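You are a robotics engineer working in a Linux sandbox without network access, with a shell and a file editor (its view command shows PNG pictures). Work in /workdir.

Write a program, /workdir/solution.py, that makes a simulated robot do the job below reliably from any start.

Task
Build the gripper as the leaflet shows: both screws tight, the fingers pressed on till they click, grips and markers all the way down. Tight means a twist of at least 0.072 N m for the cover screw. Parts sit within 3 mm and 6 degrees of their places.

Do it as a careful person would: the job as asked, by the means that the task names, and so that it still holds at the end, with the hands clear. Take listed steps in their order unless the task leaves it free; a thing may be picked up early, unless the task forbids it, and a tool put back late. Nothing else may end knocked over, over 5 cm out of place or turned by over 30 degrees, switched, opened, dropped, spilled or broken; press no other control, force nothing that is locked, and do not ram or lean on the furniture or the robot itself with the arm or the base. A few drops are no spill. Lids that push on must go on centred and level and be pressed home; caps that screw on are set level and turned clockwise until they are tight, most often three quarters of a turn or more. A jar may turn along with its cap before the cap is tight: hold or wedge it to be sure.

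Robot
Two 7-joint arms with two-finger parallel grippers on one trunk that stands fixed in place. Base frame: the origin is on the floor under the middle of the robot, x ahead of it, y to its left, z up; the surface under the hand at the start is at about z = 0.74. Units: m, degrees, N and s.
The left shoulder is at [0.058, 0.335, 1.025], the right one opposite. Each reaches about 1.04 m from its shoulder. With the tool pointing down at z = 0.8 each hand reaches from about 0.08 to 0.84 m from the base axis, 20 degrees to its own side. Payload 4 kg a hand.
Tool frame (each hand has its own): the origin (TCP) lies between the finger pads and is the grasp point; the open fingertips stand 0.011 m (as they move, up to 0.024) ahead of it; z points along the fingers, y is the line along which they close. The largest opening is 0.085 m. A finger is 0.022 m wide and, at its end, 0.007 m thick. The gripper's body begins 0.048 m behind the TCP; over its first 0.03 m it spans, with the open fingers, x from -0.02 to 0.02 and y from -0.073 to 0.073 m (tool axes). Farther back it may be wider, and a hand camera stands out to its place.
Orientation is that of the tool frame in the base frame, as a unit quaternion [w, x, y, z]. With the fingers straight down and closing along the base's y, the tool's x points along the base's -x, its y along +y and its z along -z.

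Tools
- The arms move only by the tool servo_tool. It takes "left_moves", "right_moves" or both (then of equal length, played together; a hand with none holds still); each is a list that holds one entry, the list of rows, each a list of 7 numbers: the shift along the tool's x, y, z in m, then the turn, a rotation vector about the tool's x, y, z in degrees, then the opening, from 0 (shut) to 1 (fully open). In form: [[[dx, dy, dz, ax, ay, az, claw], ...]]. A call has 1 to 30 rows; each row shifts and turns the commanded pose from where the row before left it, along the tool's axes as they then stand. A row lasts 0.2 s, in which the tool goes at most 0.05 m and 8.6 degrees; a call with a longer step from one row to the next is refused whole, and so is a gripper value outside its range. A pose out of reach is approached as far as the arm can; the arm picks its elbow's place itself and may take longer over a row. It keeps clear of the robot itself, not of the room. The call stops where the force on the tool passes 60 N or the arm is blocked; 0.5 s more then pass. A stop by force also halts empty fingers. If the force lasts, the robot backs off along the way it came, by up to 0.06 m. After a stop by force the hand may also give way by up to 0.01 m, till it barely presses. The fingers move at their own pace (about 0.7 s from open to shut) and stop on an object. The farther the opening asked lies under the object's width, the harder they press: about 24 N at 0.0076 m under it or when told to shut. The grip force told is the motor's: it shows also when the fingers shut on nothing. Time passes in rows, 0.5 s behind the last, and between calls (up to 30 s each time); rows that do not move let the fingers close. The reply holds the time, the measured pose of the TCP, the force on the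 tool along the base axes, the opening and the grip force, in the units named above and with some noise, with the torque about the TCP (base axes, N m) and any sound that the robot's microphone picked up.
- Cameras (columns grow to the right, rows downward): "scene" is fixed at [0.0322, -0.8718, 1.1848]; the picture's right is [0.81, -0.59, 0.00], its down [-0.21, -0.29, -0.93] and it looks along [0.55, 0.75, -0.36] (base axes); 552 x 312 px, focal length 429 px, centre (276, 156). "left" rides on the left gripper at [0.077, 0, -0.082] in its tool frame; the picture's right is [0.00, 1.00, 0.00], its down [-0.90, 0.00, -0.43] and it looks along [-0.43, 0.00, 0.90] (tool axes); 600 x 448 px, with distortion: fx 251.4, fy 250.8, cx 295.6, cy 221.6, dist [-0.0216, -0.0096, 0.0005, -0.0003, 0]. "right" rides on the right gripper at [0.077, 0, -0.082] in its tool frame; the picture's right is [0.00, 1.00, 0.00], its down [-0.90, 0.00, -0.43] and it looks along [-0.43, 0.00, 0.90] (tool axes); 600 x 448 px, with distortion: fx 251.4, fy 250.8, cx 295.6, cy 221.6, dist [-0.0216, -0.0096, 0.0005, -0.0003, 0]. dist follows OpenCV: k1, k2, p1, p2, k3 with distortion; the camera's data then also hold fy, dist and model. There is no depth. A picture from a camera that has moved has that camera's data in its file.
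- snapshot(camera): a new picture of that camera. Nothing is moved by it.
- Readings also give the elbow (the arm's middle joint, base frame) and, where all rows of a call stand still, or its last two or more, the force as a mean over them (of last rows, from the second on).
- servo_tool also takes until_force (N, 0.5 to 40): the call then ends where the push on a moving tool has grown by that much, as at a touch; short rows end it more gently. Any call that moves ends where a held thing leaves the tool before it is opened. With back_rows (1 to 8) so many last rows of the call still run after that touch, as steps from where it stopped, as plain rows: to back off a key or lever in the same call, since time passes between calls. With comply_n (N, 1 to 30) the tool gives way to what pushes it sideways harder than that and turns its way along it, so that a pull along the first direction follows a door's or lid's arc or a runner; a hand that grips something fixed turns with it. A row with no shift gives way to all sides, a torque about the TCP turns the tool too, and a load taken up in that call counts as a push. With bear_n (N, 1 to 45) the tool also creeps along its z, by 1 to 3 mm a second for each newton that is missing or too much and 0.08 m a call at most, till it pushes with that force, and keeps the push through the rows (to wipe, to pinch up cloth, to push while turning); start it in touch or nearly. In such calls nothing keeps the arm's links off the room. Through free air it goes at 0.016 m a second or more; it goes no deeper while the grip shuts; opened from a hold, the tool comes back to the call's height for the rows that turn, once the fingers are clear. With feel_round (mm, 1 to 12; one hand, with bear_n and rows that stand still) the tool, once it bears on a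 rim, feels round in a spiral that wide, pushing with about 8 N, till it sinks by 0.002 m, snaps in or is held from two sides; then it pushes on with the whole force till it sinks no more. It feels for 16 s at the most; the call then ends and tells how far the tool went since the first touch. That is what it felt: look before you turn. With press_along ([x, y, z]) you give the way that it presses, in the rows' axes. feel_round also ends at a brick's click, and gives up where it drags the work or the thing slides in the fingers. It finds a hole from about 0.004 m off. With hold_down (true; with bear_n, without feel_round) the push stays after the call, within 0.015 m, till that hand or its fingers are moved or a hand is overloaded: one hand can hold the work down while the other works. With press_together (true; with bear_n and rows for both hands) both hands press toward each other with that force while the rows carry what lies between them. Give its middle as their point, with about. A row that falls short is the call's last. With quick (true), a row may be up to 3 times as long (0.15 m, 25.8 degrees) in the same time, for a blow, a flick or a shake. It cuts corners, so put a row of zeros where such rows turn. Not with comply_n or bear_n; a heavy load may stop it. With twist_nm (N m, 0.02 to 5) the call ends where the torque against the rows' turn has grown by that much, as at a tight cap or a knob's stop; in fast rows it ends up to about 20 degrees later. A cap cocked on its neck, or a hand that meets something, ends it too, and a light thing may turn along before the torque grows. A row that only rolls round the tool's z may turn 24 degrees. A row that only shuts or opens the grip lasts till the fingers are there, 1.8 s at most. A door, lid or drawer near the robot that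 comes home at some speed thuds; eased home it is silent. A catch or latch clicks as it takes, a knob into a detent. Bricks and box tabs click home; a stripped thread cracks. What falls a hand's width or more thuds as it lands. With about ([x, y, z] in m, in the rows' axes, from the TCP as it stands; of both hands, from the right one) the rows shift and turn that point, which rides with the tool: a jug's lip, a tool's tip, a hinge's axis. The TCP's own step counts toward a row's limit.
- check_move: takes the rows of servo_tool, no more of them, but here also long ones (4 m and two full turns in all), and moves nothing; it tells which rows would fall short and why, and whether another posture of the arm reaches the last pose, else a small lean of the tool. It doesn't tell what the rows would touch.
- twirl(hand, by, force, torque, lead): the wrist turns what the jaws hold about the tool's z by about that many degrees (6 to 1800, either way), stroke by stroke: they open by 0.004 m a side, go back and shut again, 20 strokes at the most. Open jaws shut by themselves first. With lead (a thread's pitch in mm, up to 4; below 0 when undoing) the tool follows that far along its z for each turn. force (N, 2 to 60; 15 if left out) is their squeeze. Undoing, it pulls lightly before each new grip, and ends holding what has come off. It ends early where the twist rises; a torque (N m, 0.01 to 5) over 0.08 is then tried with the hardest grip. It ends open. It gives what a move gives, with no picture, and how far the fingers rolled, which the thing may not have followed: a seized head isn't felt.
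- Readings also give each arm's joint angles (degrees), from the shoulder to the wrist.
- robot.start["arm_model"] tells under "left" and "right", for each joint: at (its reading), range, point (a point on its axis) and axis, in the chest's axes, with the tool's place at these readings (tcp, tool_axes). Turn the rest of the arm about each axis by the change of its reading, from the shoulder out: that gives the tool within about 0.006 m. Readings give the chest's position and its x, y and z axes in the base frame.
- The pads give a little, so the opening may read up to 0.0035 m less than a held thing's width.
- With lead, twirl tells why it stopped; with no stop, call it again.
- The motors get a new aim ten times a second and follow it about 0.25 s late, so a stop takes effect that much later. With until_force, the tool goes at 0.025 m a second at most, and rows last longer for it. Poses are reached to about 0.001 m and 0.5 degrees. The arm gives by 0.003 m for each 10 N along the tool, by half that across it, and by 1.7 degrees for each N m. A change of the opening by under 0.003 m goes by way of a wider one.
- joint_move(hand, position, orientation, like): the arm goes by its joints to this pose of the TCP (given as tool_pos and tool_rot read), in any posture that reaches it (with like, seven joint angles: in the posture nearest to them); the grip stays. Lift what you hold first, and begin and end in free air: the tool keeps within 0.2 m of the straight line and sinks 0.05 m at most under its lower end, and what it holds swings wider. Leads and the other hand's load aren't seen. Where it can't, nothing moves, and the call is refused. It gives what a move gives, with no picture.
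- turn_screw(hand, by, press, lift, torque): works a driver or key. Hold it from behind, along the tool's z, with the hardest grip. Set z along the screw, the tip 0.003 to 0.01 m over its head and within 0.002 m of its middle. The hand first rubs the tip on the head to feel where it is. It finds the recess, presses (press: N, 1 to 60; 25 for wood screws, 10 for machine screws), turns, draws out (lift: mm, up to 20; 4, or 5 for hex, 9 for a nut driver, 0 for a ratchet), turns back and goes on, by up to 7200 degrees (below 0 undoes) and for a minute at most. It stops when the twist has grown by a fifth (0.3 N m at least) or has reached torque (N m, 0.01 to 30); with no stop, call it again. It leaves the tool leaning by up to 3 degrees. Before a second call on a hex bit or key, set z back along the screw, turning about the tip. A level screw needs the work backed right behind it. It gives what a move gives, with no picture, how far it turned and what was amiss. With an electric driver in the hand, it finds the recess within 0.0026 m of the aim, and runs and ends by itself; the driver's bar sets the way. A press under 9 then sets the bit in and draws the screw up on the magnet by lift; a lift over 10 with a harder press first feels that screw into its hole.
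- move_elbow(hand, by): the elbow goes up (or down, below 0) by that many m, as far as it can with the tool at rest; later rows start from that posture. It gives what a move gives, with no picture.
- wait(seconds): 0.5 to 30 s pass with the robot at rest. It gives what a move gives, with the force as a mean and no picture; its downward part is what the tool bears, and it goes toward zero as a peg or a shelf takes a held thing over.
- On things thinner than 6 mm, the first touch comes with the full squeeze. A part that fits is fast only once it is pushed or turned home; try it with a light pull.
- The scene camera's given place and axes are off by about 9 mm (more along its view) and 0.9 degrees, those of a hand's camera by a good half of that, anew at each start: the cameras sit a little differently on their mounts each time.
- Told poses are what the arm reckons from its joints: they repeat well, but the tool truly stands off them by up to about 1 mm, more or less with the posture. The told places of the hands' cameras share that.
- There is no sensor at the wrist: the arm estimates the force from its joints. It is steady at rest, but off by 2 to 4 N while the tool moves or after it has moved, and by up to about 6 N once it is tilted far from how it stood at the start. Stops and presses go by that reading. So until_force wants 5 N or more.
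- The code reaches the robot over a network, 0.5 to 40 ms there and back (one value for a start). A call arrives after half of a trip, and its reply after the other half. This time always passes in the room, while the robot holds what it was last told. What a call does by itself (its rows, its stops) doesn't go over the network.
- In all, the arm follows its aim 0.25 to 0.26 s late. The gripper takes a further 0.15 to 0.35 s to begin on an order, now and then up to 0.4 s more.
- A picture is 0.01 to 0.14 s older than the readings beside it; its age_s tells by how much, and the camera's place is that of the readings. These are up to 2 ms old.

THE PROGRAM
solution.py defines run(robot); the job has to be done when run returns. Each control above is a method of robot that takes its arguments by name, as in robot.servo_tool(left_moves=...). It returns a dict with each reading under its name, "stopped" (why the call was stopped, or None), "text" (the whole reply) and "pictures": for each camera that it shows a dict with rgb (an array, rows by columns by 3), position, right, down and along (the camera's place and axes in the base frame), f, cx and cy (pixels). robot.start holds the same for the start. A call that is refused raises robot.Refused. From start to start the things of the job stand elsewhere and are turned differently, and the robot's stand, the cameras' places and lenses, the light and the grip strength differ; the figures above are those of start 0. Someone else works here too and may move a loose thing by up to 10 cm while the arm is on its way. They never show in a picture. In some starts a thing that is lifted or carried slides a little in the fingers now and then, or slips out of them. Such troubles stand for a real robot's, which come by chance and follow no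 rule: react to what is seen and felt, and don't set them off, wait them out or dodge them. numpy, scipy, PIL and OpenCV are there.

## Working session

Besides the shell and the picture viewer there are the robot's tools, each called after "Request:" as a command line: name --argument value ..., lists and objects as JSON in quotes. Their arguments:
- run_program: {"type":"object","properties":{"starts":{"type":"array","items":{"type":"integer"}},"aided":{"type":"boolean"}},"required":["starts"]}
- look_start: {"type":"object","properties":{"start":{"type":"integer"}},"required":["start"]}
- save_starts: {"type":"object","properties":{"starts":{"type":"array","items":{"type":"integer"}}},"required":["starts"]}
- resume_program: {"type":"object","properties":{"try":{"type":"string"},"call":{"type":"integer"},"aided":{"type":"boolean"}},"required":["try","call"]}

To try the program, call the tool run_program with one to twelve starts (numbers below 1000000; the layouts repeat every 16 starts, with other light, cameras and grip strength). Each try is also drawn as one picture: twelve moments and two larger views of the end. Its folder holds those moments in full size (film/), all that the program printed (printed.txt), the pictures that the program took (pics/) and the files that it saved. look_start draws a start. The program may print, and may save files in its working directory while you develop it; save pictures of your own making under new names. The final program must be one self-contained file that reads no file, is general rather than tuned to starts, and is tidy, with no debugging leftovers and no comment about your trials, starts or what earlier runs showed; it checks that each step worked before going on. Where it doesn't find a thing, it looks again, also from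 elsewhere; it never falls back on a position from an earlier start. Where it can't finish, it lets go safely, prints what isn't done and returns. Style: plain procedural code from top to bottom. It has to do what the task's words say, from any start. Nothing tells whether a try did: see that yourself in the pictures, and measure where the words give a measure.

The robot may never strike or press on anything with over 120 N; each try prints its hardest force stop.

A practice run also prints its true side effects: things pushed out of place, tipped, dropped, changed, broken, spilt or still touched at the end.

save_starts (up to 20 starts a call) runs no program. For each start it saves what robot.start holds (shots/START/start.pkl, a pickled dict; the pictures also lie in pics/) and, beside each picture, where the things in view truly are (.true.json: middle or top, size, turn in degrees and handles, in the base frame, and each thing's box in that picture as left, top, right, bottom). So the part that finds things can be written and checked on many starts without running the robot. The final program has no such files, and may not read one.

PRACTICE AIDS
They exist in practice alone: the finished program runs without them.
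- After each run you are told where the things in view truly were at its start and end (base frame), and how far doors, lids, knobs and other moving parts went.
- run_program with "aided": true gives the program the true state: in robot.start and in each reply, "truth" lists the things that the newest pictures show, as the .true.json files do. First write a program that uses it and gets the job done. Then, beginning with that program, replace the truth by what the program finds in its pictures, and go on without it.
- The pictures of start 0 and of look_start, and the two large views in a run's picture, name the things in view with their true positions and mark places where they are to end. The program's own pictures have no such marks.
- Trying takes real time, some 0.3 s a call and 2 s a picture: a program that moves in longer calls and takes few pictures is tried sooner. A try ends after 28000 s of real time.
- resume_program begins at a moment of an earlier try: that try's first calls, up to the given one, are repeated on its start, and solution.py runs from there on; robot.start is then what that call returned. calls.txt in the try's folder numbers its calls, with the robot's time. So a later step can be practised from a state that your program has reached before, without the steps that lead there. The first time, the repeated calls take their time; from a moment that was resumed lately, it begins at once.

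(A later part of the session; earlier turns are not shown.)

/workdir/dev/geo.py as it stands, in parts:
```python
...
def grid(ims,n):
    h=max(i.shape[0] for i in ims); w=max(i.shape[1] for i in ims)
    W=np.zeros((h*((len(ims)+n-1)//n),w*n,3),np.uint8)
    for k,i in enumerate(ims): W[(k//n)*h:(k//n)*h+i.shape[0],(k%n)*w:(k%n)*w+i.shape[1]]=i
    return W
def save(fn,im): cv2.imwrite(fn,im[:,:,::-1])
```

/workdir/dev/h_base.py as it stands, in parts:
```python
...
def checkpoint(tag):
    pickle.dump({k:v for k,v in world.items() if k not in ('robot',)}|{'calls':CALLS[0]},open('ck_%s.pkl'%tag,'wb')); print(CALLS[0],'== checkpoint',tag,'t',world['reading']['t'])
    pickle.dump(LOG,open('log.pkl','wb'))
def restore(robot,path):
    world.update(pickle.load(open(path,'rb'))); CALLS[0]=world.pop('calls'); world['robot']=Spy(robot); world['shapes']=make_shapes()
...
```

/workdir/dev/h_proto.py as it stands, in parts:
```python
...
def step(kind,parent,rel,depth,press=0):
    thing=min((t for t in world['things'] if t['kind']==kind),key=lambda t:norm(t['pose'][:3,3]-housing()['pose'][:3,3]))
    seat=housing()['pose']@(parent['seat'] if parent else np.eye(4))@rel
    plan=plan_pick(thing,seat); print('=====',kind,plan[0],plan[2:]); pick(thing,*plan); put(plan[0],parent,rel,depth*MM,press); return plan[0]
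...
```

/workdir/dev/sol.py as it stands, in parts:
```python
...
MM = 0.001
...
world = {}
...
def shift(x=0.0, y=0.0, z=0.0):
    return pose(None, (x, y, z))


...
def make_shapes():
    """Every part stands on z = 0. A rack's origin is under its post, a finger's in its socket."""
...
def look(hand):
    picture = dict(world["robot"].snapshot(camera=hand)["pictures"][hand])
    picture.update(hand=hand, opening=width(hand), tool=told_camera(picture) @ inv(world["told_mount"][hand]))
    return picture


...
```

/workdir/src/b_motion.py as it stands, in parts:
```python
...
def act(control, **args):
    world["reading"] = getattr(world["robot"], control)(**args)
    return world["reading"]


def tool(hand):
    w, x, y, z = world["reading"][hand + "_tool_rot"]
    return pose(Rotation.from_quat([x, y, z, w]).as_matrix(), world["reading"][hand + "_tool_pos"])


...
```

```bash
cd /workdir && cat src/f_handle.py dev/h_base.py dev/h_proto.py build.py
```

```text
# ---------------------------------------------------------------- the parts and their places

# turns: how many ways round a part looks the same. grasps: x, y and height of the fingertips, the hand's turn, the width.
PARTS = dict(
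    housing=dict(turns=2, grasps=[(x, 0, 20, 0, 58) for x in (32, -32)]),
    servo=dict(turns=2, grasps=[(0, 0, 17, 0, 22)]),
    pinion=dict(turns=14, grasps=[(0, 0, 1.8, 90, 23)]),
    rack=dict(turns=1, grasps=[(0, 0, 20.5, yaw, 9.1) for yaw in (90, 270)]),
    cover=dict(turns=2, grasps=[(0, 0, 1.8, 0, 58)]),
    screw=dict(turns=12, grasps=[(0, 0, 16.3, 0, 8)]),
    finger=dict(turns=1, grasps=[(1, 0, 14, yaw, 17) for yaw in (0, 180)]),
    grip=dict(turns=2, grasps=[(0, 0, 6, 0, 20), (0, 0, 6, 90, 16)]),
    marker=dict(turns=1, grasps=[(x, 0, 6, yaw, 18) for x in (0, -3, 3) for yaw in (0, 180)]))


def shape(thing):
    return thing.get("whole") or world["shapes"][thing["kind"]]


def alike(kind):
    return [turn("z", 360 * k / PARTS[kind]["turns"]) for k in range(PARTS[kind]["turns"])]


def housing():
    return next(thing for thing in world["things"] if thing["kind"] == "housing")


def rebuild():
    """Makes the housing and what is fitted to it one thing."""
    pieces = [(world["shapes"]["housing"], np.eye(4))] + [(shape(part), part["seat"]) for part in world["built"]]
    housing()["whole"] = merged(pieces)


def screens(picture, *but):
    """What can hide something in a picture: the hand, what it holds, and the things near by."""
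    found = [own_hand(picture)]
    held = world["held"][picture["hand"]]
    if held and not any(held is thing for thing in but):
        found.append((shape(held)["hull"], picture["tool"] @ held["in_hand"]))
    spot = but[0]["pose"][:3, 3]
    return found + [(shape(thing)["hull"], thing["pose"]) for thing in world["things"]
                    if norm(thing["pose"][:3, 3] - spot) < 0.16 and not any(thing is one for one in but)]


def clearance(T, points, *but):
    """The least distance between points that ride with a pose and the known things."""
    least = 0.1
    for thing in world["things"]:
        if norm(thing["pose"][:3, 3] - T[:3, 3]) < 0.2 + np.abs(shape(thing)["corners"]).max() and not any(thing is one for one in but):
            least = min(least, distance(shape(thing)["hull"], moved(inv(thing["pose"]) @ T, points)).min())
    return least


def cruise():
    """A height of the TCP at which the hand and its load pass over all the parts."""
    return max([world["table"] + 0.055] + [moved(thing["pose"], shape(thing)["corners"])[:, 2].max()
                                          for thing in world["things"] if thing["kind"] in PARTS]) + 0.075


def grasp_pose(grasp):
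    x, y, z, yaw, wide = grasp
    return tool_down((x * MM, y * MM, z * MM + fingertip(wide * MM)), yaw)


def crowding(gap):
    return np.inf if gap < 0.8 * MM else 3 * max(0.0, 1 - gap / 0.008) ** 2


def effort(hand, T):
    if norm((T @ shift(z=-0.31))[:3, 3] - shoulder(hand)) > 0.74:
        return np.inf
    return route(hand, world["aim"][hand], joints(hand), T, cruise())[0]


def plan_pick(thing, seat):
    """The best hand, tool pose, width and opening to take a thing so that it can be put on its seat."""
    best = np.inf, None
    for grasp in PARTS[thing["kind"]]["grasps"]:
        wide, holds = grasp[4] * MM, [S @ grasp_pose(grasp) for S in alike(thing["kind"])]
        points = {extra: hand_points(wide + extra) for extra in (0.022, 0.012, 0.006)}
        taking = [min((crowding(clearance(thing["pose"] @ G, points[extra], thing)) + (0.022 - extra) * 60, -extra)
                      for extra in points) for G in holds]
        putting = [crowding(clearance(seat @ G, points[0.006], thing)) for G in holds]
        for hand in HANDS:
            cost, extra, k = min((cost + effort(hand, thing["pose"] @ G) if cost < np.inf else cost, extra, k)
                                 for k, (G, (cost, extra)) in enumerate(zip(holds, taking)))
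            if cost < best[0]:
                cost += min(more + effort(hand, seat @ G) if more < np.inf else more for G, more in zip(holds, putting))
                best = min(best, (cost, (hand, holds[k], wide, wide - extra)), key=lambda option: option[0])
    return best[1]


def on_table(T):
    """The pose that a thing would have if it stood level on the table."""
    return shift(T[0, 3], T[1, 3], world["table"]) @ turn("z", heading(T))


def search(picture, thing, poses, span):
    """Slides a thing over a picture from each of several poses; returns the poses that match, the best first."""
    found, hiding = [], screens(picture, thing)
    for T in poses:
        match, step = slide(picture, shape(thing), T, hiding, span)
        middle = moved(T, shape(thing)["corners"].mean(0))
        found.append((match, shift(*on_level(picture, project(picture, middle) + step, middle[2])[0] - middle) @ T))
    return [T for match, T in sorted(found, key=lambda result: -result[0])]


def measure(thing, pictures, start=None, reaches=(3, 2, 1.5, 1.2)):
    """Fits the pose of a thing on the table to pictures; returns the pose and the share of its edges found."""
    T = thing["pose"] if start is None else start
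    views = [(picture, screens(picture, thing)) for picture in pictures]
    return fit(shape(thing), T, views, on_table(T), belief([20, 20, 1.2], [1.5, 1.5, 20]), reaches)


def relocate(thing, picture):
    """Looks for a thing about where it is believed to be, and notes its pose."""
    starts = search(picture, thing, [thing["pose"] @ turn("z", a) for a in (0, -8, 8, -16, 16)], 14)[:3]
    T, support = max((measure(thing, [picture], T) for T in starts), key=lambda result: result[1])
    say("relocate", thing, T, support)
    if support < 0.4:
        raise Trouble("the " + thing["kind"] + " is not where it was")
    thing["pose"] = T


def pick(thing, hand, hold, wide, opening):
    park(other(hand))
    travel(hand, thing["pose"] @ hold @ shift(z=-0.065), cruise(), opening)
    above = look(hand)
    relocate(thing, above)
    move(hand, thing["pose"] @ hold @ shift(z=-0.02))
    if move(hand, thing["pose"] @ hold @ shift(z=-0.003), step=0.004, until_force=8, still=1):
        raise Trouble("something is in the fingers' way")
    T, support = measure(thing, [above, look(hand)])
    say("between", thing, T, support)
    thing["pose"] = T
    settle(hand, T @ hold)
    play(hand, [], 0.0, still=2)
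    say("width", width(hand), wide)
    if not -3.5 * MM < width(hand) - wide < 1.5 * MM:
        play(hand, [], opening, still=2)
        raise Trouble("the fingers did not close on the " + thing["kind"])
    thing["in_hand"] = inv(tool(hand)) @ T
    thing["in_hand"][1, 3] = inv(hold)[1, 3]
    world["things"] = [one for one in world["things"] if one is not thing]
    world["held"][hand] = thing
    move(hand, shift(z=0.02) @ world["aim"][hand], step=0.007)


def check_hold(hand, picture):
    thing = world["held"][hand]
    thing["pose"] = picture["tool"] @ thing["in_hand"]
    sureness = belief([1.5, 0.3, 0.3], [0.7, 2, 1.5], inv(thing["in_hand"]) @ shift(z=0.015))
    T, support = fit(shape(thing), thing["pose"], [(picture, screens(picture, thing))], thing["pose"], sureness)
    say("hold", thing, T, support, picture["tool"])
    thing["in_hand"] = inv(picture["tool"]) @ T


def check_work(pictures, parent=None):
    base = housing()
    views = [(picture, screens(picture, base)) for picture in pictures]
    T, support = fit(shape(base), base["pose"], views, base["pose"], belief([5, 5, 0.5], [0.3, 0.3, 5]))
    say("work", base, T, support)
    base["pose"] = T
    if parent:
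        check_part(parent, pictures, belief([0.6, 0.4, 0.15], [0.4, 0.4, 1.5]))


def check_part(part, pictures, sureness):
    base = housing()
    rest = merged([(world["shapes"]["housing"], np.eye(4))] + [(shape(one), one["seat"]) for one in world["built"] if one is not part])
    part["pose"] = base["pose"] @ part["seat"]
    views = [(picture, screens(picture, base) + [(rest["hull"], base["pose"])]) for picture in pictures]
    T, support = fit(shape(part), part["pose"], views, part["pose"], sureness)
    say("part", part, T, support, base["pose"])
    part["seat"] = inv(base["pose"]) @ T
    rebuild()
    return support
import pickle,sys,time,os
NAMES={'gripper housing':'housing','servo':'servo','pinion':'pinion','jaw rack':'rack','slotted cover':'cover','finger grip':'grip','finger marker':'marker','cover screw':'screw','gripper finger':'finger'}
OFFS={'rack':(-28.0,5.85),'finger':(10.7,0)}
LOG=[]; CALLS=[0]; TRUTH={}
def true_pose(t):
    k=NAMES[t['name']]; o=OFFS.get(k,(0,0))
    return shift(t['centre'][0],t['centre'][1],t['foot_top_z'][0])@turn('z',t['yaw'])@shift(o[0]*MM,o[1]*MM)
def f6(T): return ' '.join('%.2f'%v for v in np.r_[T[:3,3]*1e3,Rotation.from_matrix(T[:3,:3]).as_rotvec(degrees=True)])
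def say(tag,*a):
    if a and isinstance(a[0],dict):
        thing,T,sup=a[:3]; F=a[3] if len(a)>3 else None
        d=inv(thing['pose'])@T if F is None else inv(F)@T@inv(thing['pose'])@F
        if F is not None: d[:3,3]=(inv(F)@T)[:3,3]-(inv(F)@thing['pose'])[:3,3]
        print(CALLS[0],tag,thing['kind'],'sup %.2f'%sup,'d',f6(d),'| at',f6(T if F is None else inv(F)@T))
        LOG.append((CALLS[0],tag,thing['kind'],T,sup,thing['pose']))
    else: print(CALLS[0],tag,*[np.round(v,4) if isinstance(v,(float,np.ndarray)) else v for v in a])
class Spy:
    def __init__(s,robot): s.robot=robot; s.start=robot.start; s.Refused=robot.Refused
    def __getattr__(s,name):
        def call(**kw):
            r=getattr(s.robot,name)(**kw); CALLS[0]+=1
            if 'truth' in r: TRUTH['now']=r['truth']
            for l in r.get('text','').split('\n'):
                if l and not l.startswith(('left_','right_','t:','chest','truth','stopped: None','left joints allow','right joints allow')) and name!='snapshot': print(CALLS[0],'   >',l[:250])
            return r
        return call
_look=look
def look(hand):
    p=_look(hand); os.makedirs('p',exist_ok=True)
    st=dict(things=[(t['kind'],t['pose']) for t in world['things']],built=[(t['kind'],t['seat']) for t in world['built']],held={h:(t['kind'],t['in_hand']) for h,t in world['held'].items() if t},mount=dict(world['mount']),table=world['table'])
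    pickle.dump(dict(p,state=st,truth=TRUTH.get('now')),open('p/%04d.pkl'%CALLS[0],'wb')); return p
def checkpoint(tag):
    pickle.dump({k:v for k,v in world.items() if k not in ('robot',)}|{'calls':CALLS[0]},open('ck_%s.pkl'%tag,'wb')); print(CALLS[0],'== checkpoint',tag,'t',world['reading']['t'])
    pickle.dump(LOG,open('log.pkl','wb'))
def restore(robot,path):
    world.update(pickle.load(open(path,'rb'))); CALLS[0]=world.pop('calls'); world['robot']=Spy(robot); world['shapes']=make_shapes()
def truth_survey():
    T={}
    for hand,ys in (('right',(-.38,-.12)),('left',(.36,.12))):
        park(other(hand)); pics=[]
        for x,z,y in ((.45,.96,ys[0]),(.66,.96,ys[0]),(.66,.96,ys[1]),(.45,.96,ys[1])):
            travel(hand,handiest(hand,[(abs(yaw)/30,tool_down((x,y,z),yaw)) for yaw in (0,-15,15,-30,30,-60,60)],z),z); pics.append(look(hand))
            for t in TRUTH['now']:
                if t['name'] in NAMES: T[(t['name'],tuple(t['centre']))]=t
        print('cal',calibrate(hand,pics))
    world['things']=[dict(kind=NAMES[t['name']],pose=true_pose(t)) for t in T.values()]
def force(hand): return np.array(world['reading'][hand+'_contact_force'])
def put(hand,parent,rel,depth,press):
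    thing=world['held'][hand]; kind=thing['kind']
    seat=lambda: housing()['pose']@(parent['seat'] if parent else np.eye(4))@rel
    pts=hand_points(width(hand)+.008)
    opts=[(crowding(clearance(seat()@S@inv(thing['in_hand']),pts))+effort(hand,seat()@S@inv(thing['in_hand'])),k) for k,S in enumerate(alike(kind))]
    rel=rel@alike(kind)[min(opts)[1]]
    goal=lambda h: seat()@shift(z=h)@inv(thing['in_hand'])
    side=goal(depth+.045)@shift(-.01,.065 if kind=='cover' else .04)
    travel(hand,side,cruise()); a=look(hand); check_hold(hand,a); check_work([a],parent)
    move(hand,goal(depth+.045)); move(hand,goal(depth+.008),still=1); b=look(hand); check_hold(hand,b); check_work([a,b],parent)
    settle(hand,goal(depth+.0015)); f0=force(hand)
    off=lambda: f6(inv(seat())@tool(hand)@thing['in_hand'])
    say('entry',off(),f0)
    why=play(hand,between(world['aim'][hand],goal(-.002),.0012),until_force=7,still=1); say('down',why,off(),force(hand)-f0)
    if press:
        for k in range(1):
            why=play(hand,between(world['aim'][hand],goal(-.012),.001),until_force=press,still=1); say('press',why,off(),force(hand)-f0,width(hand))
    thing['seat']=inv(housing()['pose'])@seat()
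    return thing
def release(hand):
    thing=world['held'][hand]; look(hand)
    play(hand,[],width(hand)+.008,still=2); world['held'][hand]=None; world['built'].append(thing); rebuild()
    move(hand,shift(z=.02)@world['aim'][hand],step=.01); move(hand,world['aim'][hand]@shift(0,0,-.025),still=1); a=look(hand); check_work([a]); check_part(thing,[a],belief([1,1,.5],[1,1,3]))
def step(kind,parent,rel,depth,press=0):
    thing=min((t for t in world['things'] if t['kind']==kind),key=lambda t:norm(t['pose'][:3,3]-housing()['pose'][:3,3]))
    seat=housing()['pose']@(parent['seat'] if parent else np.eye(4))@rel
    plan=plan_pick(thing,seat); print('=====',kind,plan[0],plan[2:]); pick(thing,*plan); put(plan[0],parent,rel,depth*MM,press); return plan[0]
def run(robot):
    setup(Spy(robot)); truth_survey(); checkpoint('survey')
    h=housing(); goal=shift(h['pose'][0,3]+.03,h['pose'][1,3],h['pose'][2,3])@turn('z',heading(h['pose'])-22)
    try:
        hd=step('servo',None,shift(z=7.8*MM),45); release(hd); servo=world['built'][-1]; checkpoint('servo')
        hd=step('pinion',servo,shift(z=34*MM)@turn('z',-heading(servo['seat'])),10); release(hd); checkpoint('pinion')
        racks=[]
        for a in (0,180):
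            hd=step('rack',None,turn('z',a)@shift(-36*MM,0,42.1*MM),10.5); release(hd); racks.append(world['built'][-1]); checkpoint('rack%d'%a)
        hd=step('cover',None,shift(z=52.5*MM),23.5); release(hd); cover=world['built'][-1]; checkpoint('cover')
        hd=step('screw',cover,shift(60*MM,0,-7.7*MM),15.5); checkpoint('screw_in')
    finally: pickle.dump(LOG,open('log.pkl','wb'))
import sys,glob
src=''.join(open(f).read().rstrip('\n')+'\n\n' for f in sorted(glob.glob('/workdir/src/*.py'))).rstrip('\n')+'\n'
open('/workdir/dev/sol.py','w').write(src)
for f in sys.argv[1:]: src+='\n\n'+open(f'/workdir/dev/{f}.py').read()
open('/workdir/solution.py','w').write(src)
print(len(src.split('\n')),'lines')
```

```bash
cd /workdir && cat dev/dbg.py dev/h_survey.py dev/geo.py dev/truth.py; ls runs/011_start4 runs/011_start4/p; tail -30 runs/011_start4/printed.txt; ls runs/00[2-8]*; df -h . | tail -1
```

```text
import sys,pickle,time,json,glob; sys.path.insert(0,'/workdir/dev')
from sol import *
import sol
from geo import crop,grid,save
np.set_printoptions(precision=2,suppress=True,linewidth=170)
NAMES={'gripper housing':'housing','servo':'servo','pinion':'pinion','jaw rack':'rack','slotted cover':'cover','finger grip':'grip','finger marker':'marker','cover screw':'screw','gripper finger':'finger'}
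OFFS={'rack':(-28.0,5.85),'finger':(10.7,0)}
def true_pose(t):
    k=NAMES[t['name']]; o=OFFS.get(k,(0,0))
    return shift(t['centre'][0],t['centre'][1],t['foot_top_z'][0])@turn('z',t['yaw'])@shift(o[0]*MM,o[1]*MM)
class Fake:
    def __init__(s,st): s.start=st
def survey_data(s):
    d=pickle.load(open(glob.glob(f'/workdir/runs/0[01][90]_start{s}/survey.pkl')[0],'rb')); setup(Fake(d['start'])); T={}
    for p in d['pics']:
        p.update(opening=FULL_WIDTH,tool=told_camera(p)@inv(world['told_mount'][p['hand']]))
        for t in p['truth'] or []: T[(t['name'],tuple(t['centre']))]=t
    for t in d['start']['truth']: T[(t['name'],tuple(t['centre']))]=t
    return d['pics'],list(T.values())
def draw(pic,items,half=None,size=400,gamma=.7,c=None,r=.9):
    uvs=[project(pic,moved(T,sh['points'][edges_in_view(pic,sh,T,scr)])) for sh,T,scr in items]; al=np.concatenate(uvs)
    if c is None: c=(al.min(0)+al.max(0))/2 if len(al) else np.array([300.,224])
    if half is None: half=max(20,(al.max(0)-al.min(0)).max()*.6) if len(al) else 200
    im=crop(pic['rgb'],c,half,size,gamma=gamma); s=size/(2*half)
    for uv,col in zip(uvs,[(255,0,0),(0,255,255),(255,255,0),(255,0,255)]*9):
        for u in (uv-c)*s+size/2: cv2.circle(im,(int(round(u[0]*16)),int(round(u[1]*16))),int(r*16),col,-1,cv2.LINE_AA,4)
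    return np.ascontiguousarray(im[::-1,::-1])
def show6(T): return np.r_[T[:3,3]*1e3,Rotation.from_matrix(T[:3,:3]).as_rotvec(degrees=True)]
import pickle,time
def run(robot):
    setup(robot); out=[]; t0=time.time()
    for hand,ys in (('right',(-.38,-.12)),('left',(.36,.12))):
        park(other(hand))
        spots=[(x,z,tilt,ys[0]) for x,z,tilt in ((.42,.94,0),(.57,.94,0),(.70,.96,12))]+[(x,z,tilt,ys[1]) for x,z,tilt in ((.70,.96,12),(.57,.94,0),(.42,.94,0))]
        for x,z,tilt,y in spots:
            G=handiest(hand,[(abs(yaw)/30,tool_down((x,y,z),yaw,tilt)) for yaw in (0,-15,15,-30,30)],z)
            c,_,q=route(hand,world['aim'][hand],joints(hand),G,z)
            travel(hand,G,z)
            r=robot.snapshot(camera=hand); p=r['pictures'][hand]; p['hand']=hand; p['truth']=r.get('truth'); out.append(p)
    pickle.dump(dict(pics=out,start=robot.start),open('survey.pkl','wb'))
import numpy as np, cv2, pickle
from base import *
def proj(pic,P):
    P=np.atleast_2d(P)-np.array(pic['position'])
    A=np.array([pic['right'],pic['down'],pic['along']])
    q=P@A.T; x=q[:,0]/q[:,2]; y=q[:,1]/q[:,2]
    k1,k2,p1,p2,k3=pic.get('dist',[0]*5)
    r2=x*x+y*y; s=1+k1*r2+k2*r2*r2+k3*r2**3
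    xd=x*s+2*p1*x*y+p2*(r2+2*x*x); yd=y*s+p1*(r2+2*y*y)+2*p2*x*y
    return np.c_[pic['f']*xd+pic['cx'],pic.get('fy',pic['f'])*yd+pic['cy']]
def crop(rgb,c,half,size,gain=1.0,gamma=1.0):
    s=size/(2*half)
    M=np.array([[s,0,size/2-s*c[0]],[0,s,size/2-s*c[1]]])
    im=cv2.warpAffine(rgb,M,(size,size),flags=cv2.INTER_CUBIC)
    return np.clip(255*(np.clip(im/255*gain,0,1))**gamma,0,255).astype(np.uint8)
def grid(ims,n):
    h=max(i.shape[0] for i in ims); w=max(i.shape[1] for i in ims)
    W=np.zeros((h*((len(ims)+n-1)//n),w*n,3),np.uint8)
    for k,i in enumerate(ims): W[(k//n)*h:(k//n)*h+i.shape[0],(k%n)*w:(k%n)*w+i.shape[1]]=i
    return W
def save(fn,im): cv2.imwrite(fn,im[:,:,::-1])
import json,glob,numpy as np
def things(s):
    seen={}
    for f in sorted(glob.glob(f'/workdir/shots/{s}/pics/*.true.json')):
        for t in json.load(open(f))['things']: seen[(t['name'],tuple(t['centre']))]=t
    return list(seen.values())
runs/011_start4:
calls.txt
ck_cover.pkl
ck_pinion.pkl
ck_rack0.pkl
ck_rack180.pkl
ck_servo.pkl
ck_survey.pkl
film
film.png
log.pkl
p
pics
printed.txt
solution.py

runs/011_start4/p:
0003.pkl
0006.pkl
0009.pkl
0011.pkl
0015.pkl
0018.pkl
0021.pkl
0023.pkl
0025.pkl
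0028.pkl
0037.pkl
0040.pkl
0049.pkl
0053.pkl
0055.pkl
0058.pkl
0067.pkl
0070.pkl
0078.pkl
0082.pkl
0085.pkl
0088.pkl
0098.pkl
0101.pkl
0109.pkl
0113.pkl
0116.pkl
0119.pkl
0129.pkl
0132.pkl
0137.pkl
0141.pkl
0143.pkl
0146.pkl
0156.pkl
0159.pkl
0167.pkl
0171.pkl
158    > left joints allow a turn about the tool's z of: [280.0, -160.0]
159 hold cover sup 0.92 d -0.01 0.00 0.01 -0.26 0.07 -0.01 | at 0.74 -0.00 21.76 0.08 179.92 -0.38
159 work housing sup 0.71 d 0.11 -0.19 -0.13 -0.07 -0.05 0.08 | at 449.73 -1.98 739.17 -0.22 -0.68 18.15
160    > left joints allow a turn about the tool's z of: [280.0, -160.0]
161    > left joints allow a turn about the tool's z of: [280.0, -160.0]
162    > left joints allow a turn about the tool's z of: [280.0, -160.0]
163    > left joints allow a turn about the tool's z of: [280.0, -160.0]
164    > left joints allow a turn about the tool's z of: [280.0, -160.0]
165    > left joints allow a turn about the tool's z of: [280.0, -160.0]
165 entry 0.75 -0.17 24.80 0.27 0.04 -0.16 [-0.8 -0.3 -2.5]
166    > left joints allow a turn about the tool's z of: [280.0, -160.0]
166    > stopped in row 24 (left hand): the force on the tool changed by as much as was asked; the commanded pose now lies on the row's line, as far along as the tool got
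166 down stopped in row 24 (left hand): the force on the tool changed by as much as was asked; the commanded pose now lies on the row's line, as far along as the tool got 0.76 0.16 0.89 0.16 0.06 -0.16 [0.6 0.  2.5]
168    > left joints allow a turn about the tool's z of: [280.0, -160.0]
169    > left joints allow a turn about the tool's z of: [280.0, -160.0]
170    > left joints allow a turn about the tool's z of: [280.0, -160.0]
171 work housing sup 0.73 d -0.90 -1.12 -0.05 0.09 0.27 -0.08 | at 449.23 -3.33 739.12 -0.18 -0.40 18.08
171 part cover sup 0.94 d 0.05 0.05 0.32 0.02 0.07 -0.01 | at 0.05 0.05 52.82 0.11 -0.03 179.99
171 == checkpoint cover t 233.8
Traceback (most recent call last):
  File "solution.py", line 908, in run
    hd=step('screw',cover,shift(60*MM,0,-7.7*MM),15.5); checkpoint('screw_in')
  File "solution.py", line 897, in step
    plan=plan_pick(thing,seat); print('=====',kind,plan[0],plan[2:]); pick(thing,*plan); put(plan[0],parent,rel,depth*MM,press); return plan[0]
                                                   ~~~~^^^
TypeError: 'NoneType' object is not subscriptable
runs/002_start0:
calls.txt
film
film.png
pics
printed.txt
solution.py

runs/003_start0:
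calls.txt
film
film.png
leaf.pkl
pics
printed.txt
solution.py

runs/004_start0:
calls.txt
film
film.png
parts.pkl
pics
printed.txt
solution.py

runs/005_start0:
calls.txt
film
film.png
parts.pkl
pics
printed.txt
solution.py

runs/006_start0:
calls.txt
film
film.png
log.pkl
pics
printed.txt
solution.py

runs/007_start0:
calls.txt
film
film.png
parts.pkl
pics
printed.txt
solution.py

runs/008_start0:
calls.txt
film
film.png
pics
printed.txt
solution.py
/dev/vda        252G  3.0G   79G   4% /
```

View /workdir/start0/pics/000_scene.png

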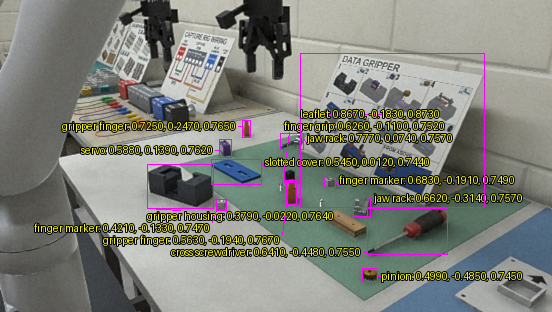

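```bash
cd /workdir && ls v | head -80; python -c "
import pickle,cv2,numpy as np
p=pickle.load(open('runs/011_start4/p/0171.pkl','rb'))
cv2.imwrite('v/a.png',cv2.resize(p['rgb'][::-1,::-1,::-1],None,fx=2,fy=2,interpolation=cv2.INTER_CUBIC))
for t in p['truth']: print(t)
"
```

```text
a.png
b.png
c.png
d.png
e.png
leaf.png
leaf0.png
leaf1.png
leaf2.png
scenes.png
{'name': 'gripper housing', 'centre': [0.45, -0.001, 0.766], 'size': [0.142, 0.058, 0.053], 'yaw': 18.0, 'tilt': 0, 'foot_top_z': [0.74, 0.793]}
{'name': 'servo', 'centre': [0.45, -0.001, 0.77], 'size': [0.04, 0.022, 0.044], 'yaw': -162.0, 'tilt': 0, 'foot_top_z': [0.748, 0.792]}
{'name': 'pinion', 'centre': [0.45, -0.001, 0.787], 'size': [0.024, 0.024, 0.01], 'yaw': 44.0, 'tilt': 0, 'foot_top_z': [0.782, 0.792]}
{'name': 'jaw rack', 'centre': [0.455, 0.007, 0.799], 'size': [0.072, 0.026, 0.034], 'yaw': -163.0, 'tilt': 0, 'foot_top_z': [0.782, 0.815]}
{'name': 'jaw rack', 'centre': [0.444, -0.01, 0.799], 'size': [0.072, 0.026, 0.034], 'yaw': 18.0, 'tilt': 0, 'foot_top_z': [0.782, 0.815]}
{'name': 'slotted cover', 'centre': [0.449, -0.002, 0.797], 'size': [0.142, 0.058, 0.008], 'yaw': -162.0, 'tilt': 0, 'foot_top_z': [0.793, 0.801]}
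{'name': 'finger marker', 'centre': [0.563, -0.063, 0.749], 'size': [0.018, 0.018, 0.018], 'yaw': -87.0, 'tilt': 0, 'foot_top_z': [0.74, 0.758]}
{'name': 'finger grip', 'centre': [0.384, 0.285, 0.75], 'size': [0.016, 0.02, 0.024], 'yaw': 59.0, 'tilt': 0, 'foot_top_z': [0.738, 0.762]}
{'name': 'finger marker', 'centre': [0.754, -0.038, 0.749], 'size': [0.018, 0.018, 0.018], 'yaw': -13.0, 'tilt': 0, 'foot_top_z': [0.74, 0.758]}
{'name': 'cover screw', 'centre': [0.582, -0.221, 0.75], 'size': [0.009, 0.009, 0.02], 'yaw': 54.0, 'tilt': 0, 'foot_top_z': [0.74, 0.76]}
{'name': 'gripper finger', 'centre': [0.712, -0.109, 0.767], 'size': [0.038, 0.017, 0.054], 'yaw': 42.0, 'tilt': 0, 'foot_top_z': [0.74, 0.794]}
{'name': 'gripper finger', 'centre': [0.566, 0.305, 0.767], 'size': [0.038, 0.017, 0.054], 'yaw': -165.0, 'tilt': 0, 'foot_top_z': [0.74, 0.794]}
{'name': 'rover battery', 'centre': [0.509, -0.48, 0.753], 'size': [0.07, 0.04, 0.026], 'yaw': -90.0, 'tilt': 0, 'foot_top_z': [0.74, 0.766]}
{'name': 'rover wheel', 'centre': [0.596, -0.591, 0.772], 'size': [0.056, 0.056, 0.018], 'yaw': 0.0, 'tilt': 90, 'foot_top_z': [0.743, 0.801]}
{'name': 'cross screwdriver', 'centre': [0.709, -0.275, 0.755], 'size': [0.204, 0.034, 0.031], 'yaw': 170.0, 'tilt': 0, 'foot_top_z': [0.74, 0.771], 'handles': [[0.764, -0.285, 0.755]]}
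{'name': 'rover deck', 'centre': [0.649, -0.455, 0.748], 'size': [0.116, 0.168, 0.017], 'yaw': -90.0, 'tilt': 0, 'foot_top_z': [0.74, 0.757]}
```

View /workdir/v/a.png

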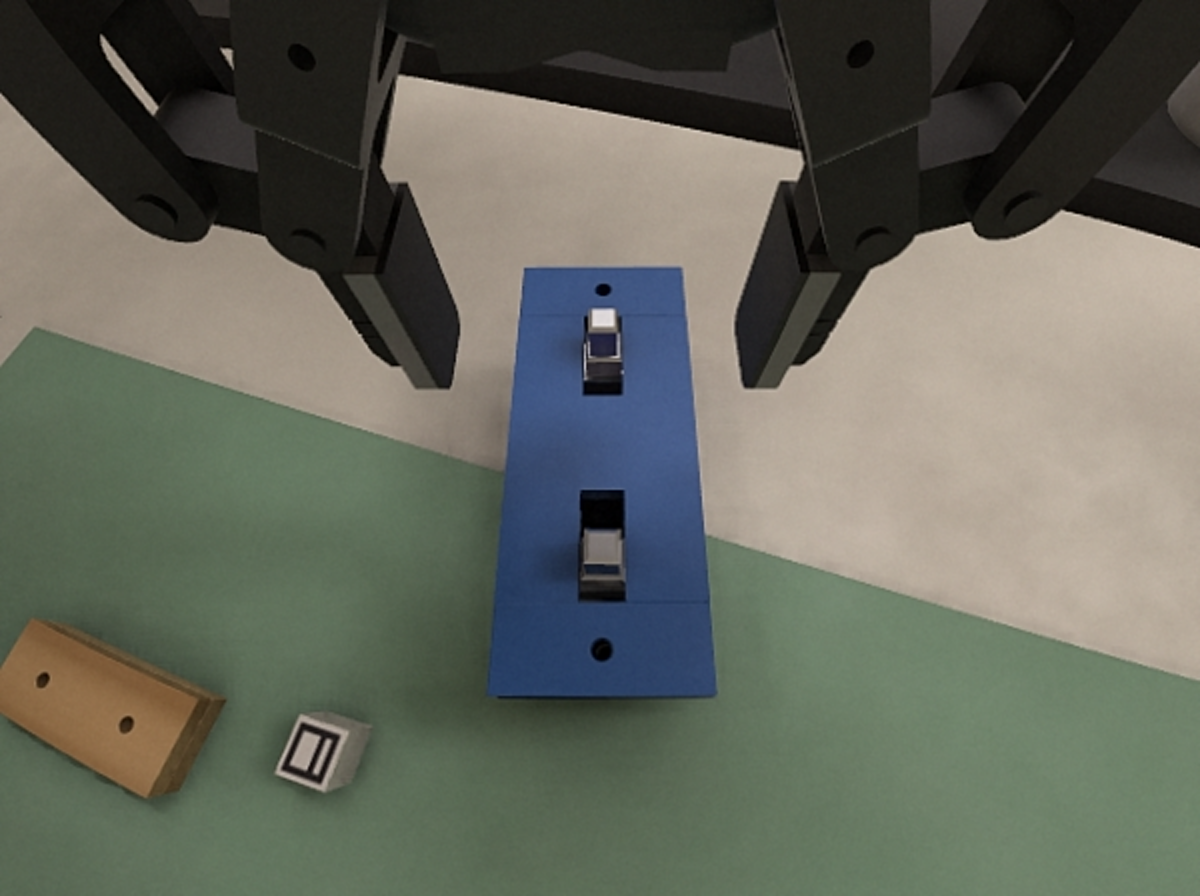

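View /workdir/v/leaf.png

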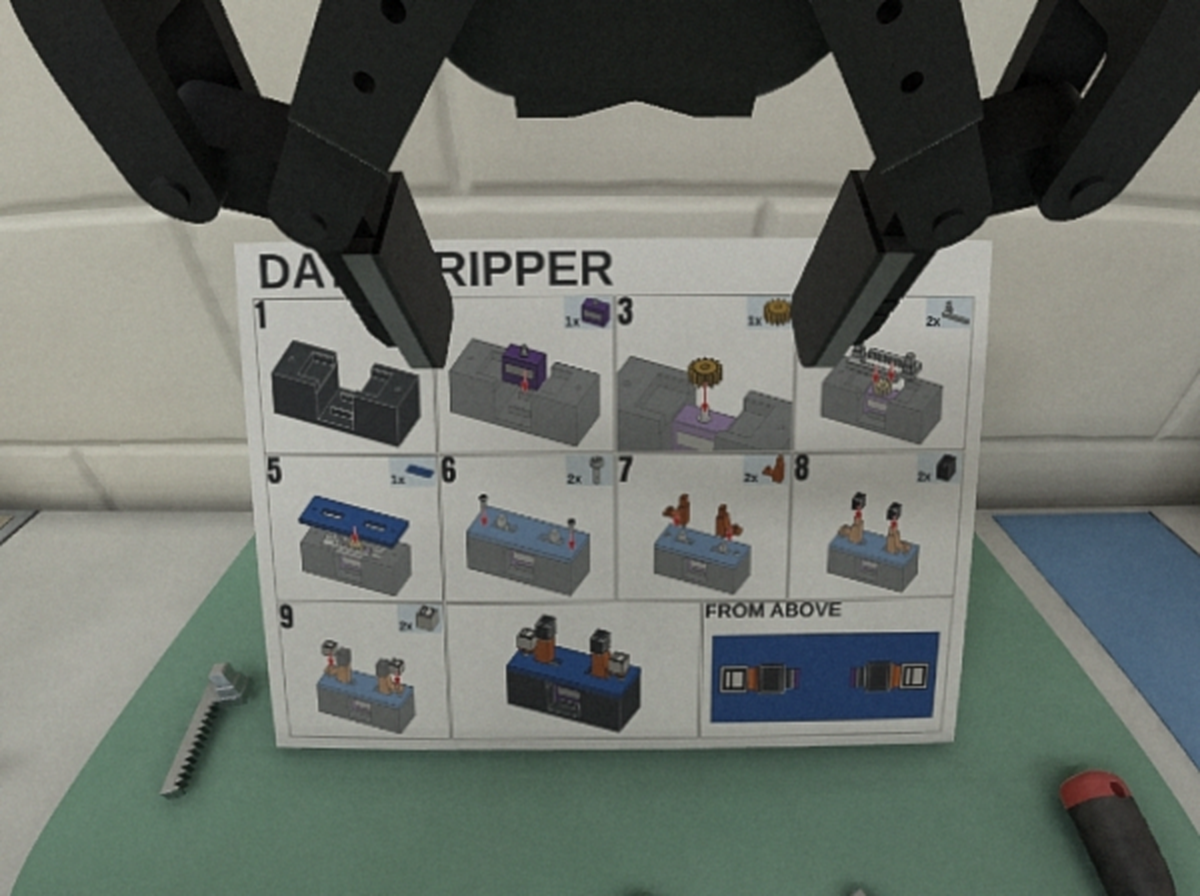

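```bash
cd /workdir && sed -i 's/return np.inf if gap < 0.8 \* MM else/return np.inf if gap < 0.4 * MM else/' src/f_handle.py && cat > dev/h_x1.py <<'E'
def tr(name):
    return [(t['centre'],t['yaw'],t['tilt'],t['foot_top_z']) for t in TRUTH['now'] if t['name']==name]
def run(robot):
    restore(robot,'/workdir/runs/011_start4/ck_cover.pkl')
    cover=world['built'][-1]
    hd=step('screw',cover,shift(60*MM,0,-7.7*MM),15.5); checkpoint('screw_in'); look(hd); print(tr('cover screw'))
    r=act('twirl',hand=hd,by=360,force=15,lead=0.7); print(r.keys()); print(r['text'])
    world['aim'][hd]=tool(hd); look(hd); print(tr('cover screw'),tr('gripper housing')); checkpoint('tw1')
E
python build.py h_base h_proto h_x1
```

```text
920 lines
```

Request:
resume_program --try "011_start4" --call 171 --aided true

```text
start 4: the program ran to its end; ended at 309 s after 29 calls; force stops 0; side effects: none; picture: runs/012_start4/film.png
truly, at the start (base frame, m): gripper housing middle [0.45, -0.001, 0.766], turned 18.0 degrees; servo middle [0.453, -0.114, 0.762], turned -145.0 degrees; pinion middle [0.397, -0.099, 0.743], turned 73.0 degrees; jaw rack middle [0.675, 0.029, 0.757], turned -53.0 degrees; jaw rack middle [0.591, 0.005, 0.757], turned 88.0 degrees; slotted cover middle [0.672, 0.15, 0.744], turned 165.0 degrees; finger grip middle [0.45, 0.339, 0.752], turned 113.0 degrees; finger marker middle [0.563, -0.063, 0.749], turned -87.0 degrees; finger grip middle [0.384, 0.285, 0.75], turned 59.0 degrees; finger marker middle [0.754, -0.038, 0.749], turned -13.0 degrees; cover screw middle [0.582, -0.221, 0.75], turned 54.0 degrees; cover screw middle [0.554, -0.361, 0.75], turned 151.0 degrees; gripper finger middle [0.712, -0.109, 0.767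], turned 42.0 degrees; gripper finger middle [0.566, 0.305, 0.767], turned -165.0 degrees; cross screwdriver middle [0.709, -0.275, 0.755], turned 170.0 degrees; rover battery middle [0.509, -0.48, 0.753], turned -90.0 degrees
truly, at the end (base frame, m): gripper housing middle [0.435, 0.003, 0.766], turned -9.0 degrees; servo middle [0.435, 0.003, 0.77], turned 171.0 degrees; jaw rack middle [0.435, 0.01, 0.798], turned 171.0 degrees; jaw rack middle [0.433, -0.002, 0.798], turned -10.0 degrees; slotted cover middle [0.434, 0.004, 0.796], turned 171.0 degrees; finger grip middle [0.45, 0.339, 0.752], turned 113.0 degrees; finger marker middle [0.563, -0.063, 0.749], turned -87.0 degrees; finger grip middle [0.384, 0.285, 0.75], turned 59.0 degrees; finger marker middle [0.754, -0.038, 0.749], turned -13.0 degrees; cover screw middle [0.375, 0.012, 0.797], turned 105.0 degrees; gripper finger middle [0.712, -0.109, 0.767], turned 42.0 degrees; gripper finger middle [0.566, 0.305, 0.767], turned -165.0 degrees; cross screwdriver middle [0.709, -0.275, 0.755], turned 170.0 degrees
ver sup 0.60 d 1.22 0.05 0.04 0.24 -0.31 -0.24 | at 1.27 0.10 52.86 -0.38 -0.41 179.75
190 hold screw sup 0.55 d 1.18 0.17 -0.14 -0.27 2.39 0.02 | at 1.81 0.58 41.08 89.57 -154.09 -0.45
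190 work housing sup 0.45 d 0.32 1.10 -0.45 0.59 -0.10 -0.22 | at 449.10 -1.26 739.20 0.62 -0.25 17.83
190 part cover sup 0.71 d 0.06 -0.42 0.13 -0.18 0.09 0.19 | at 1.33 -0.32 52.99 -0.24 -0.13 179.94
196 entry 0.17 0.21 17.31 -0.04 0.00 0.29 [-0.2  0.5  0.2]
197    > stopped in row 14 (right hand): the force on the tool changed by as much as was asked; the commanded pose now lies on the row's line, as far along as the tool got
197 down stopped in row 14 (right hand): the force on the tool changed by as much as was asked; the commanded pose now lies on the row's line, as far along as the tool got 0.34 0.91 4.91 0.17 -0.09 0.29 [-2.3 -1.6  1.2]
197 == checkpoint screw_in t 269.1
[([0.392, -0.02, 0.799], 109.0, 1, [0.789, 0.809])]
199    > fingers rolled: 340.0
199    > strokes: 3
199    > stopped: the grip shut on nothing
dict_keys(['stopped', 'text', 't', 'left_tool_pos', 'left_tool_rot', 'left_contact_force', 'left_mean force', 'left_ft_torque', 'left_gripper_width', 'left_grasp_force', 'left_joint angles', 'left_elbow', 'right_tool_pos', 'right_tool_rot', 'right_contact_force', 'right_mean force', 'right_ft_torque', 'right_gripper_width', 'right_grasp_force', 'right_joint angles', 'right_elbow', 'chest position', 'chest axes', 'fingers rolled', 'strokes', 'truth', 'pictures'])
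t: 308.7
left_tool_pos: [0.3394, 0.4173, 1.0311]
left_tool_rot: [-0.003, 0.709, -0.705, -0.002]
left_contact_force: [-0.2, 1.4, -1.7]
left_mean force: [-0.26, 1.15, -1.65]
left_ft_torque: [-0.24, 0.03, 0.07]
left_gripper_width: 0.066
left_grasp_force: 0.0
left_joint angles: [0.3, -1.2, 17.4, 110.6, 0.7, 70.3, 106.5]
left_elbow: [0.0529, 0.3359, 1.4461]
right_tool_pos: [0.3935, -0.0216, 0.8264]
right_tool_rot: [-0.013, 0.997, 0.07, -0.011]
right_contact_force: [-0.5, 0.0, 1.4]
right_mean force: [-0.6, 0.17, 1.44]
right_ft_torque: [-0.2, 0.04, -0.02]
right_gripper_width: 0.0
right_grasp_force: 30.0
right_joint angles: [41.1, 35.3, -0.2, 102.5, -2.8, 42.3, -31.2]
right_elbow: [0.2469, -0.175, 1.3679]
chest position: [0.0001, -0.0001, 1.0248]
chest axes: [[1.0, 0.0, 0.0], [0.0, 1.0, 0.0], [0.0, 0.0, 1.0]]
fingers rolled: 340.0
strokes: 3
stopped: the grip shut on nothing
[([0.375, 0.012, 0.797], 105.0, 1, [0.787, 0.807])] [([0.435, 0.003, 0.766], -9.0, 1, [0.738, 0.794])]
200 == checkpoint tw1 t 308.7
```

```bash
cd /workdir && cat runs/012_start4/printed.txt | head -30; tail -12 runs/012_start4/calls.txt; ls runs/012_start4/p runs/012_start4/film
```

```text
===== screw right (0.008, 0.03)
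174 relocate screw sup 0.64 d 1.54 -0.10 -0.89 -0.61 0.73 -1.32 | at 582.99 -219.82 739.11 -0.91 0.39 52.68
177 between screw sup 0.59 d -0.97 -0.86 1.36 -1.31 1.74 -1.12 | at 583.08 -221.09 740.49 -2.93 1.39 51.54
184 width 0.0089 0.008
187 hold screw sup 0.59 d -0.24 0.42 0.01 -0.42 -0.89 0.10 | at 0.63 0.42 41.22 -90.20 155.27 -1.06
187 work housing sup 0.34 d 0.20 0.90 0.53 0.21 0.12 -0.04 | at 449.13 -2.41 739.65 0.02 -0.24 18.04
187 part cover sup 0.60 d 1.22 0.05 0.04 0.24 -0.31 -0.24 | at 1.27 0.10 52.86 -0.38 -0.41 179.75
190 hold screw sup 0.55 d 1.18 0.17 -0.14 -0.27 2.39 0.02 | at 1.81 0.58 41.08 89.57 -154.09 -0.45
190 work housing sup 0.45 d 0.32 1.10 -0.45 0.59 -0.10 -0.22 | at 449.10 -1.26 739.20 0.62 -0.25 17.83
190 part cover sup 0.71 d 0.06 -0.42 0.13 -0.18 0.09 0.19 | at 1.33 -0.32 52.99 -0.24 -0.13 179.94
196 entry 0.17 0.21 17.31 -0.04 0.00 0.29 [-0.2  0.5  0.2]
197    > stopped in row 14 (right hand): the force on the tool changed by as much as was asked; the commanded pose now lies on the row's line, as far along as the tool got
197 down stopped in row 14 (right hand): the force on the tool changed by as much as was asked; the commanded pose now lies on the row's line, as far along as the tool got 0.34 0.91 4.91 0.17 -0.09 0.29 [-2.3 -1.6  1.2]
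197 == checkpoint screw_in t 269.1
[([0.392, -0.02, 0.799], 109.0, 1, [0.789, 0.809])]
199    > fingers rolled: 340.0
199    > strokes: 3
199    > stopped: the grip shut on nothing
dict_keys(['stopped', 'text', 't', 'left_tool_pos', 'left_tool_rot', 'left_contact_force', 'left_mean force', 'left_ft_torque', 'left_gripper_width', 'left_grasp_force', 'left_joint angles', 'left_elbow', 'right_tool_pos', 'right_tool_rot', 'right_contact_force', 'right_mean force', 'right_ft_torque', 'right_gripper_width', 'right_grasp_force', 'right_joint angles', 'right_elbow', 'chest position', 'chest axes', 'fingers rolled', 'strokes', 'truth', 'pictures'])
t: 308.7
left_tool_pos: [0.3394, 0.4173, 1.0311]
left_tool_rot: [-0.003, 0.709, -0.705, -0.002]
left_contact_force: [-0.2, 1.4, -1.7]
left_mean force: [-0.26, 1.15, -1.65]
left_ft_torque: [-0.24, 0.03, 0.07]
left_gripper_width: 0.066
left_grasp_force: 0.0
left_joint angles: [0.3, -1.2, 17.4, 110.6, 0.7, 70.3, 106.5]
left_elbow: [0.0529, 0.3359, 1.4461]
right_tool_pos: [0.3935, -0.0216, 0.8264]
189 259.6 s servo_tool
190 259.6 s snapshot
191 261.2 s servo_tool
192 262.1 s servo_tool
193 263.1 s servo_tool
194 264.0 s servo_tool
195 264.9 s servo_tool
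196 265.8 s servo_tool
197 269.1 s servo_tool
198 269.1 s snapshot
199 308.7 s twirl
200 308.7 s snapshot
runs/012_start4/film:
00_0s.png
01_22s.png
02_42s.png
03_70s.png
04_87s.png
05_103s.png
06_123s.png
07_144s.png
08_170s.png
09_212s.png
10_253s.png
11_309s.png

runs/012_start4/p:
0174.pkl
0177.pkl
0187.pkl
0190.pkl
0198.pkl
0200.pkl
```

View /workdir/runs/012_start4/film.png

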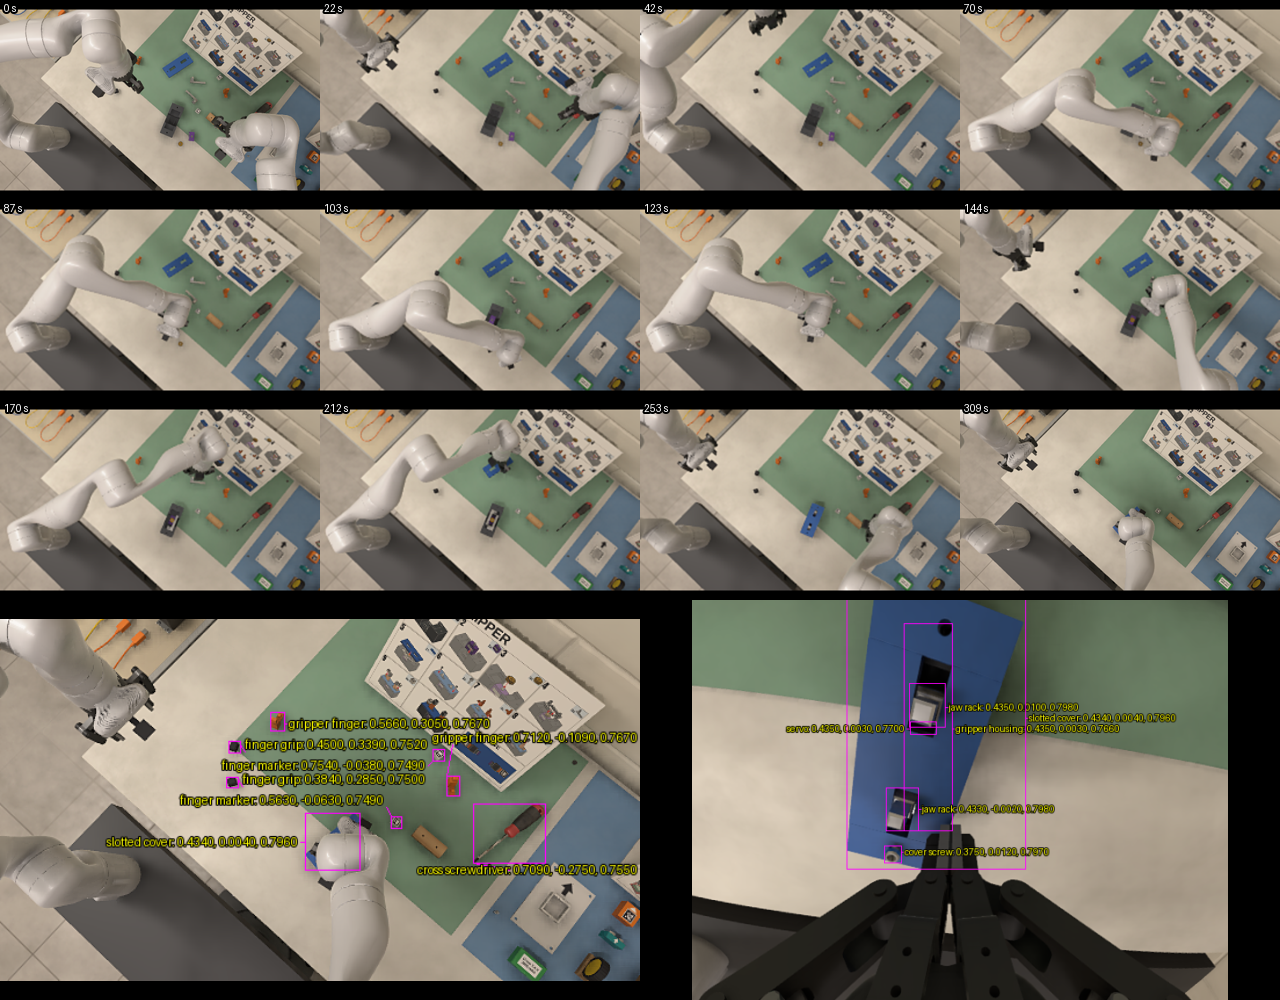

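```bash
cd /workdir && cat > dev/showp.py <<'E'
from dbg import *
world['shapes']=make_shapes()
def loadp(run,n):
    p=pickle.load(open(glob.glob(f'/workdir/runs/{run}*/p/%04d.pkl'%n)[0],'rb')); world['mount']=p['state']['mount']; return p
if __name__=='__main__':
    ims=[]
    for n in sys.argv[3:]:
        p=loadp(sys.argv[2],int(n)); ims.append(np.ascontiguousarray((255*(p['rgb']/255)**.75).astype(np.uint8)[::-1,::-1]))
    save('/workdir/v/%s.png'%sys.argv[1],grid(ims,2 if len(ims)<5 else 3))
E
cd dev && python showp.py a 012 174 177 187 190 198 200
```

```text
(no output)
```

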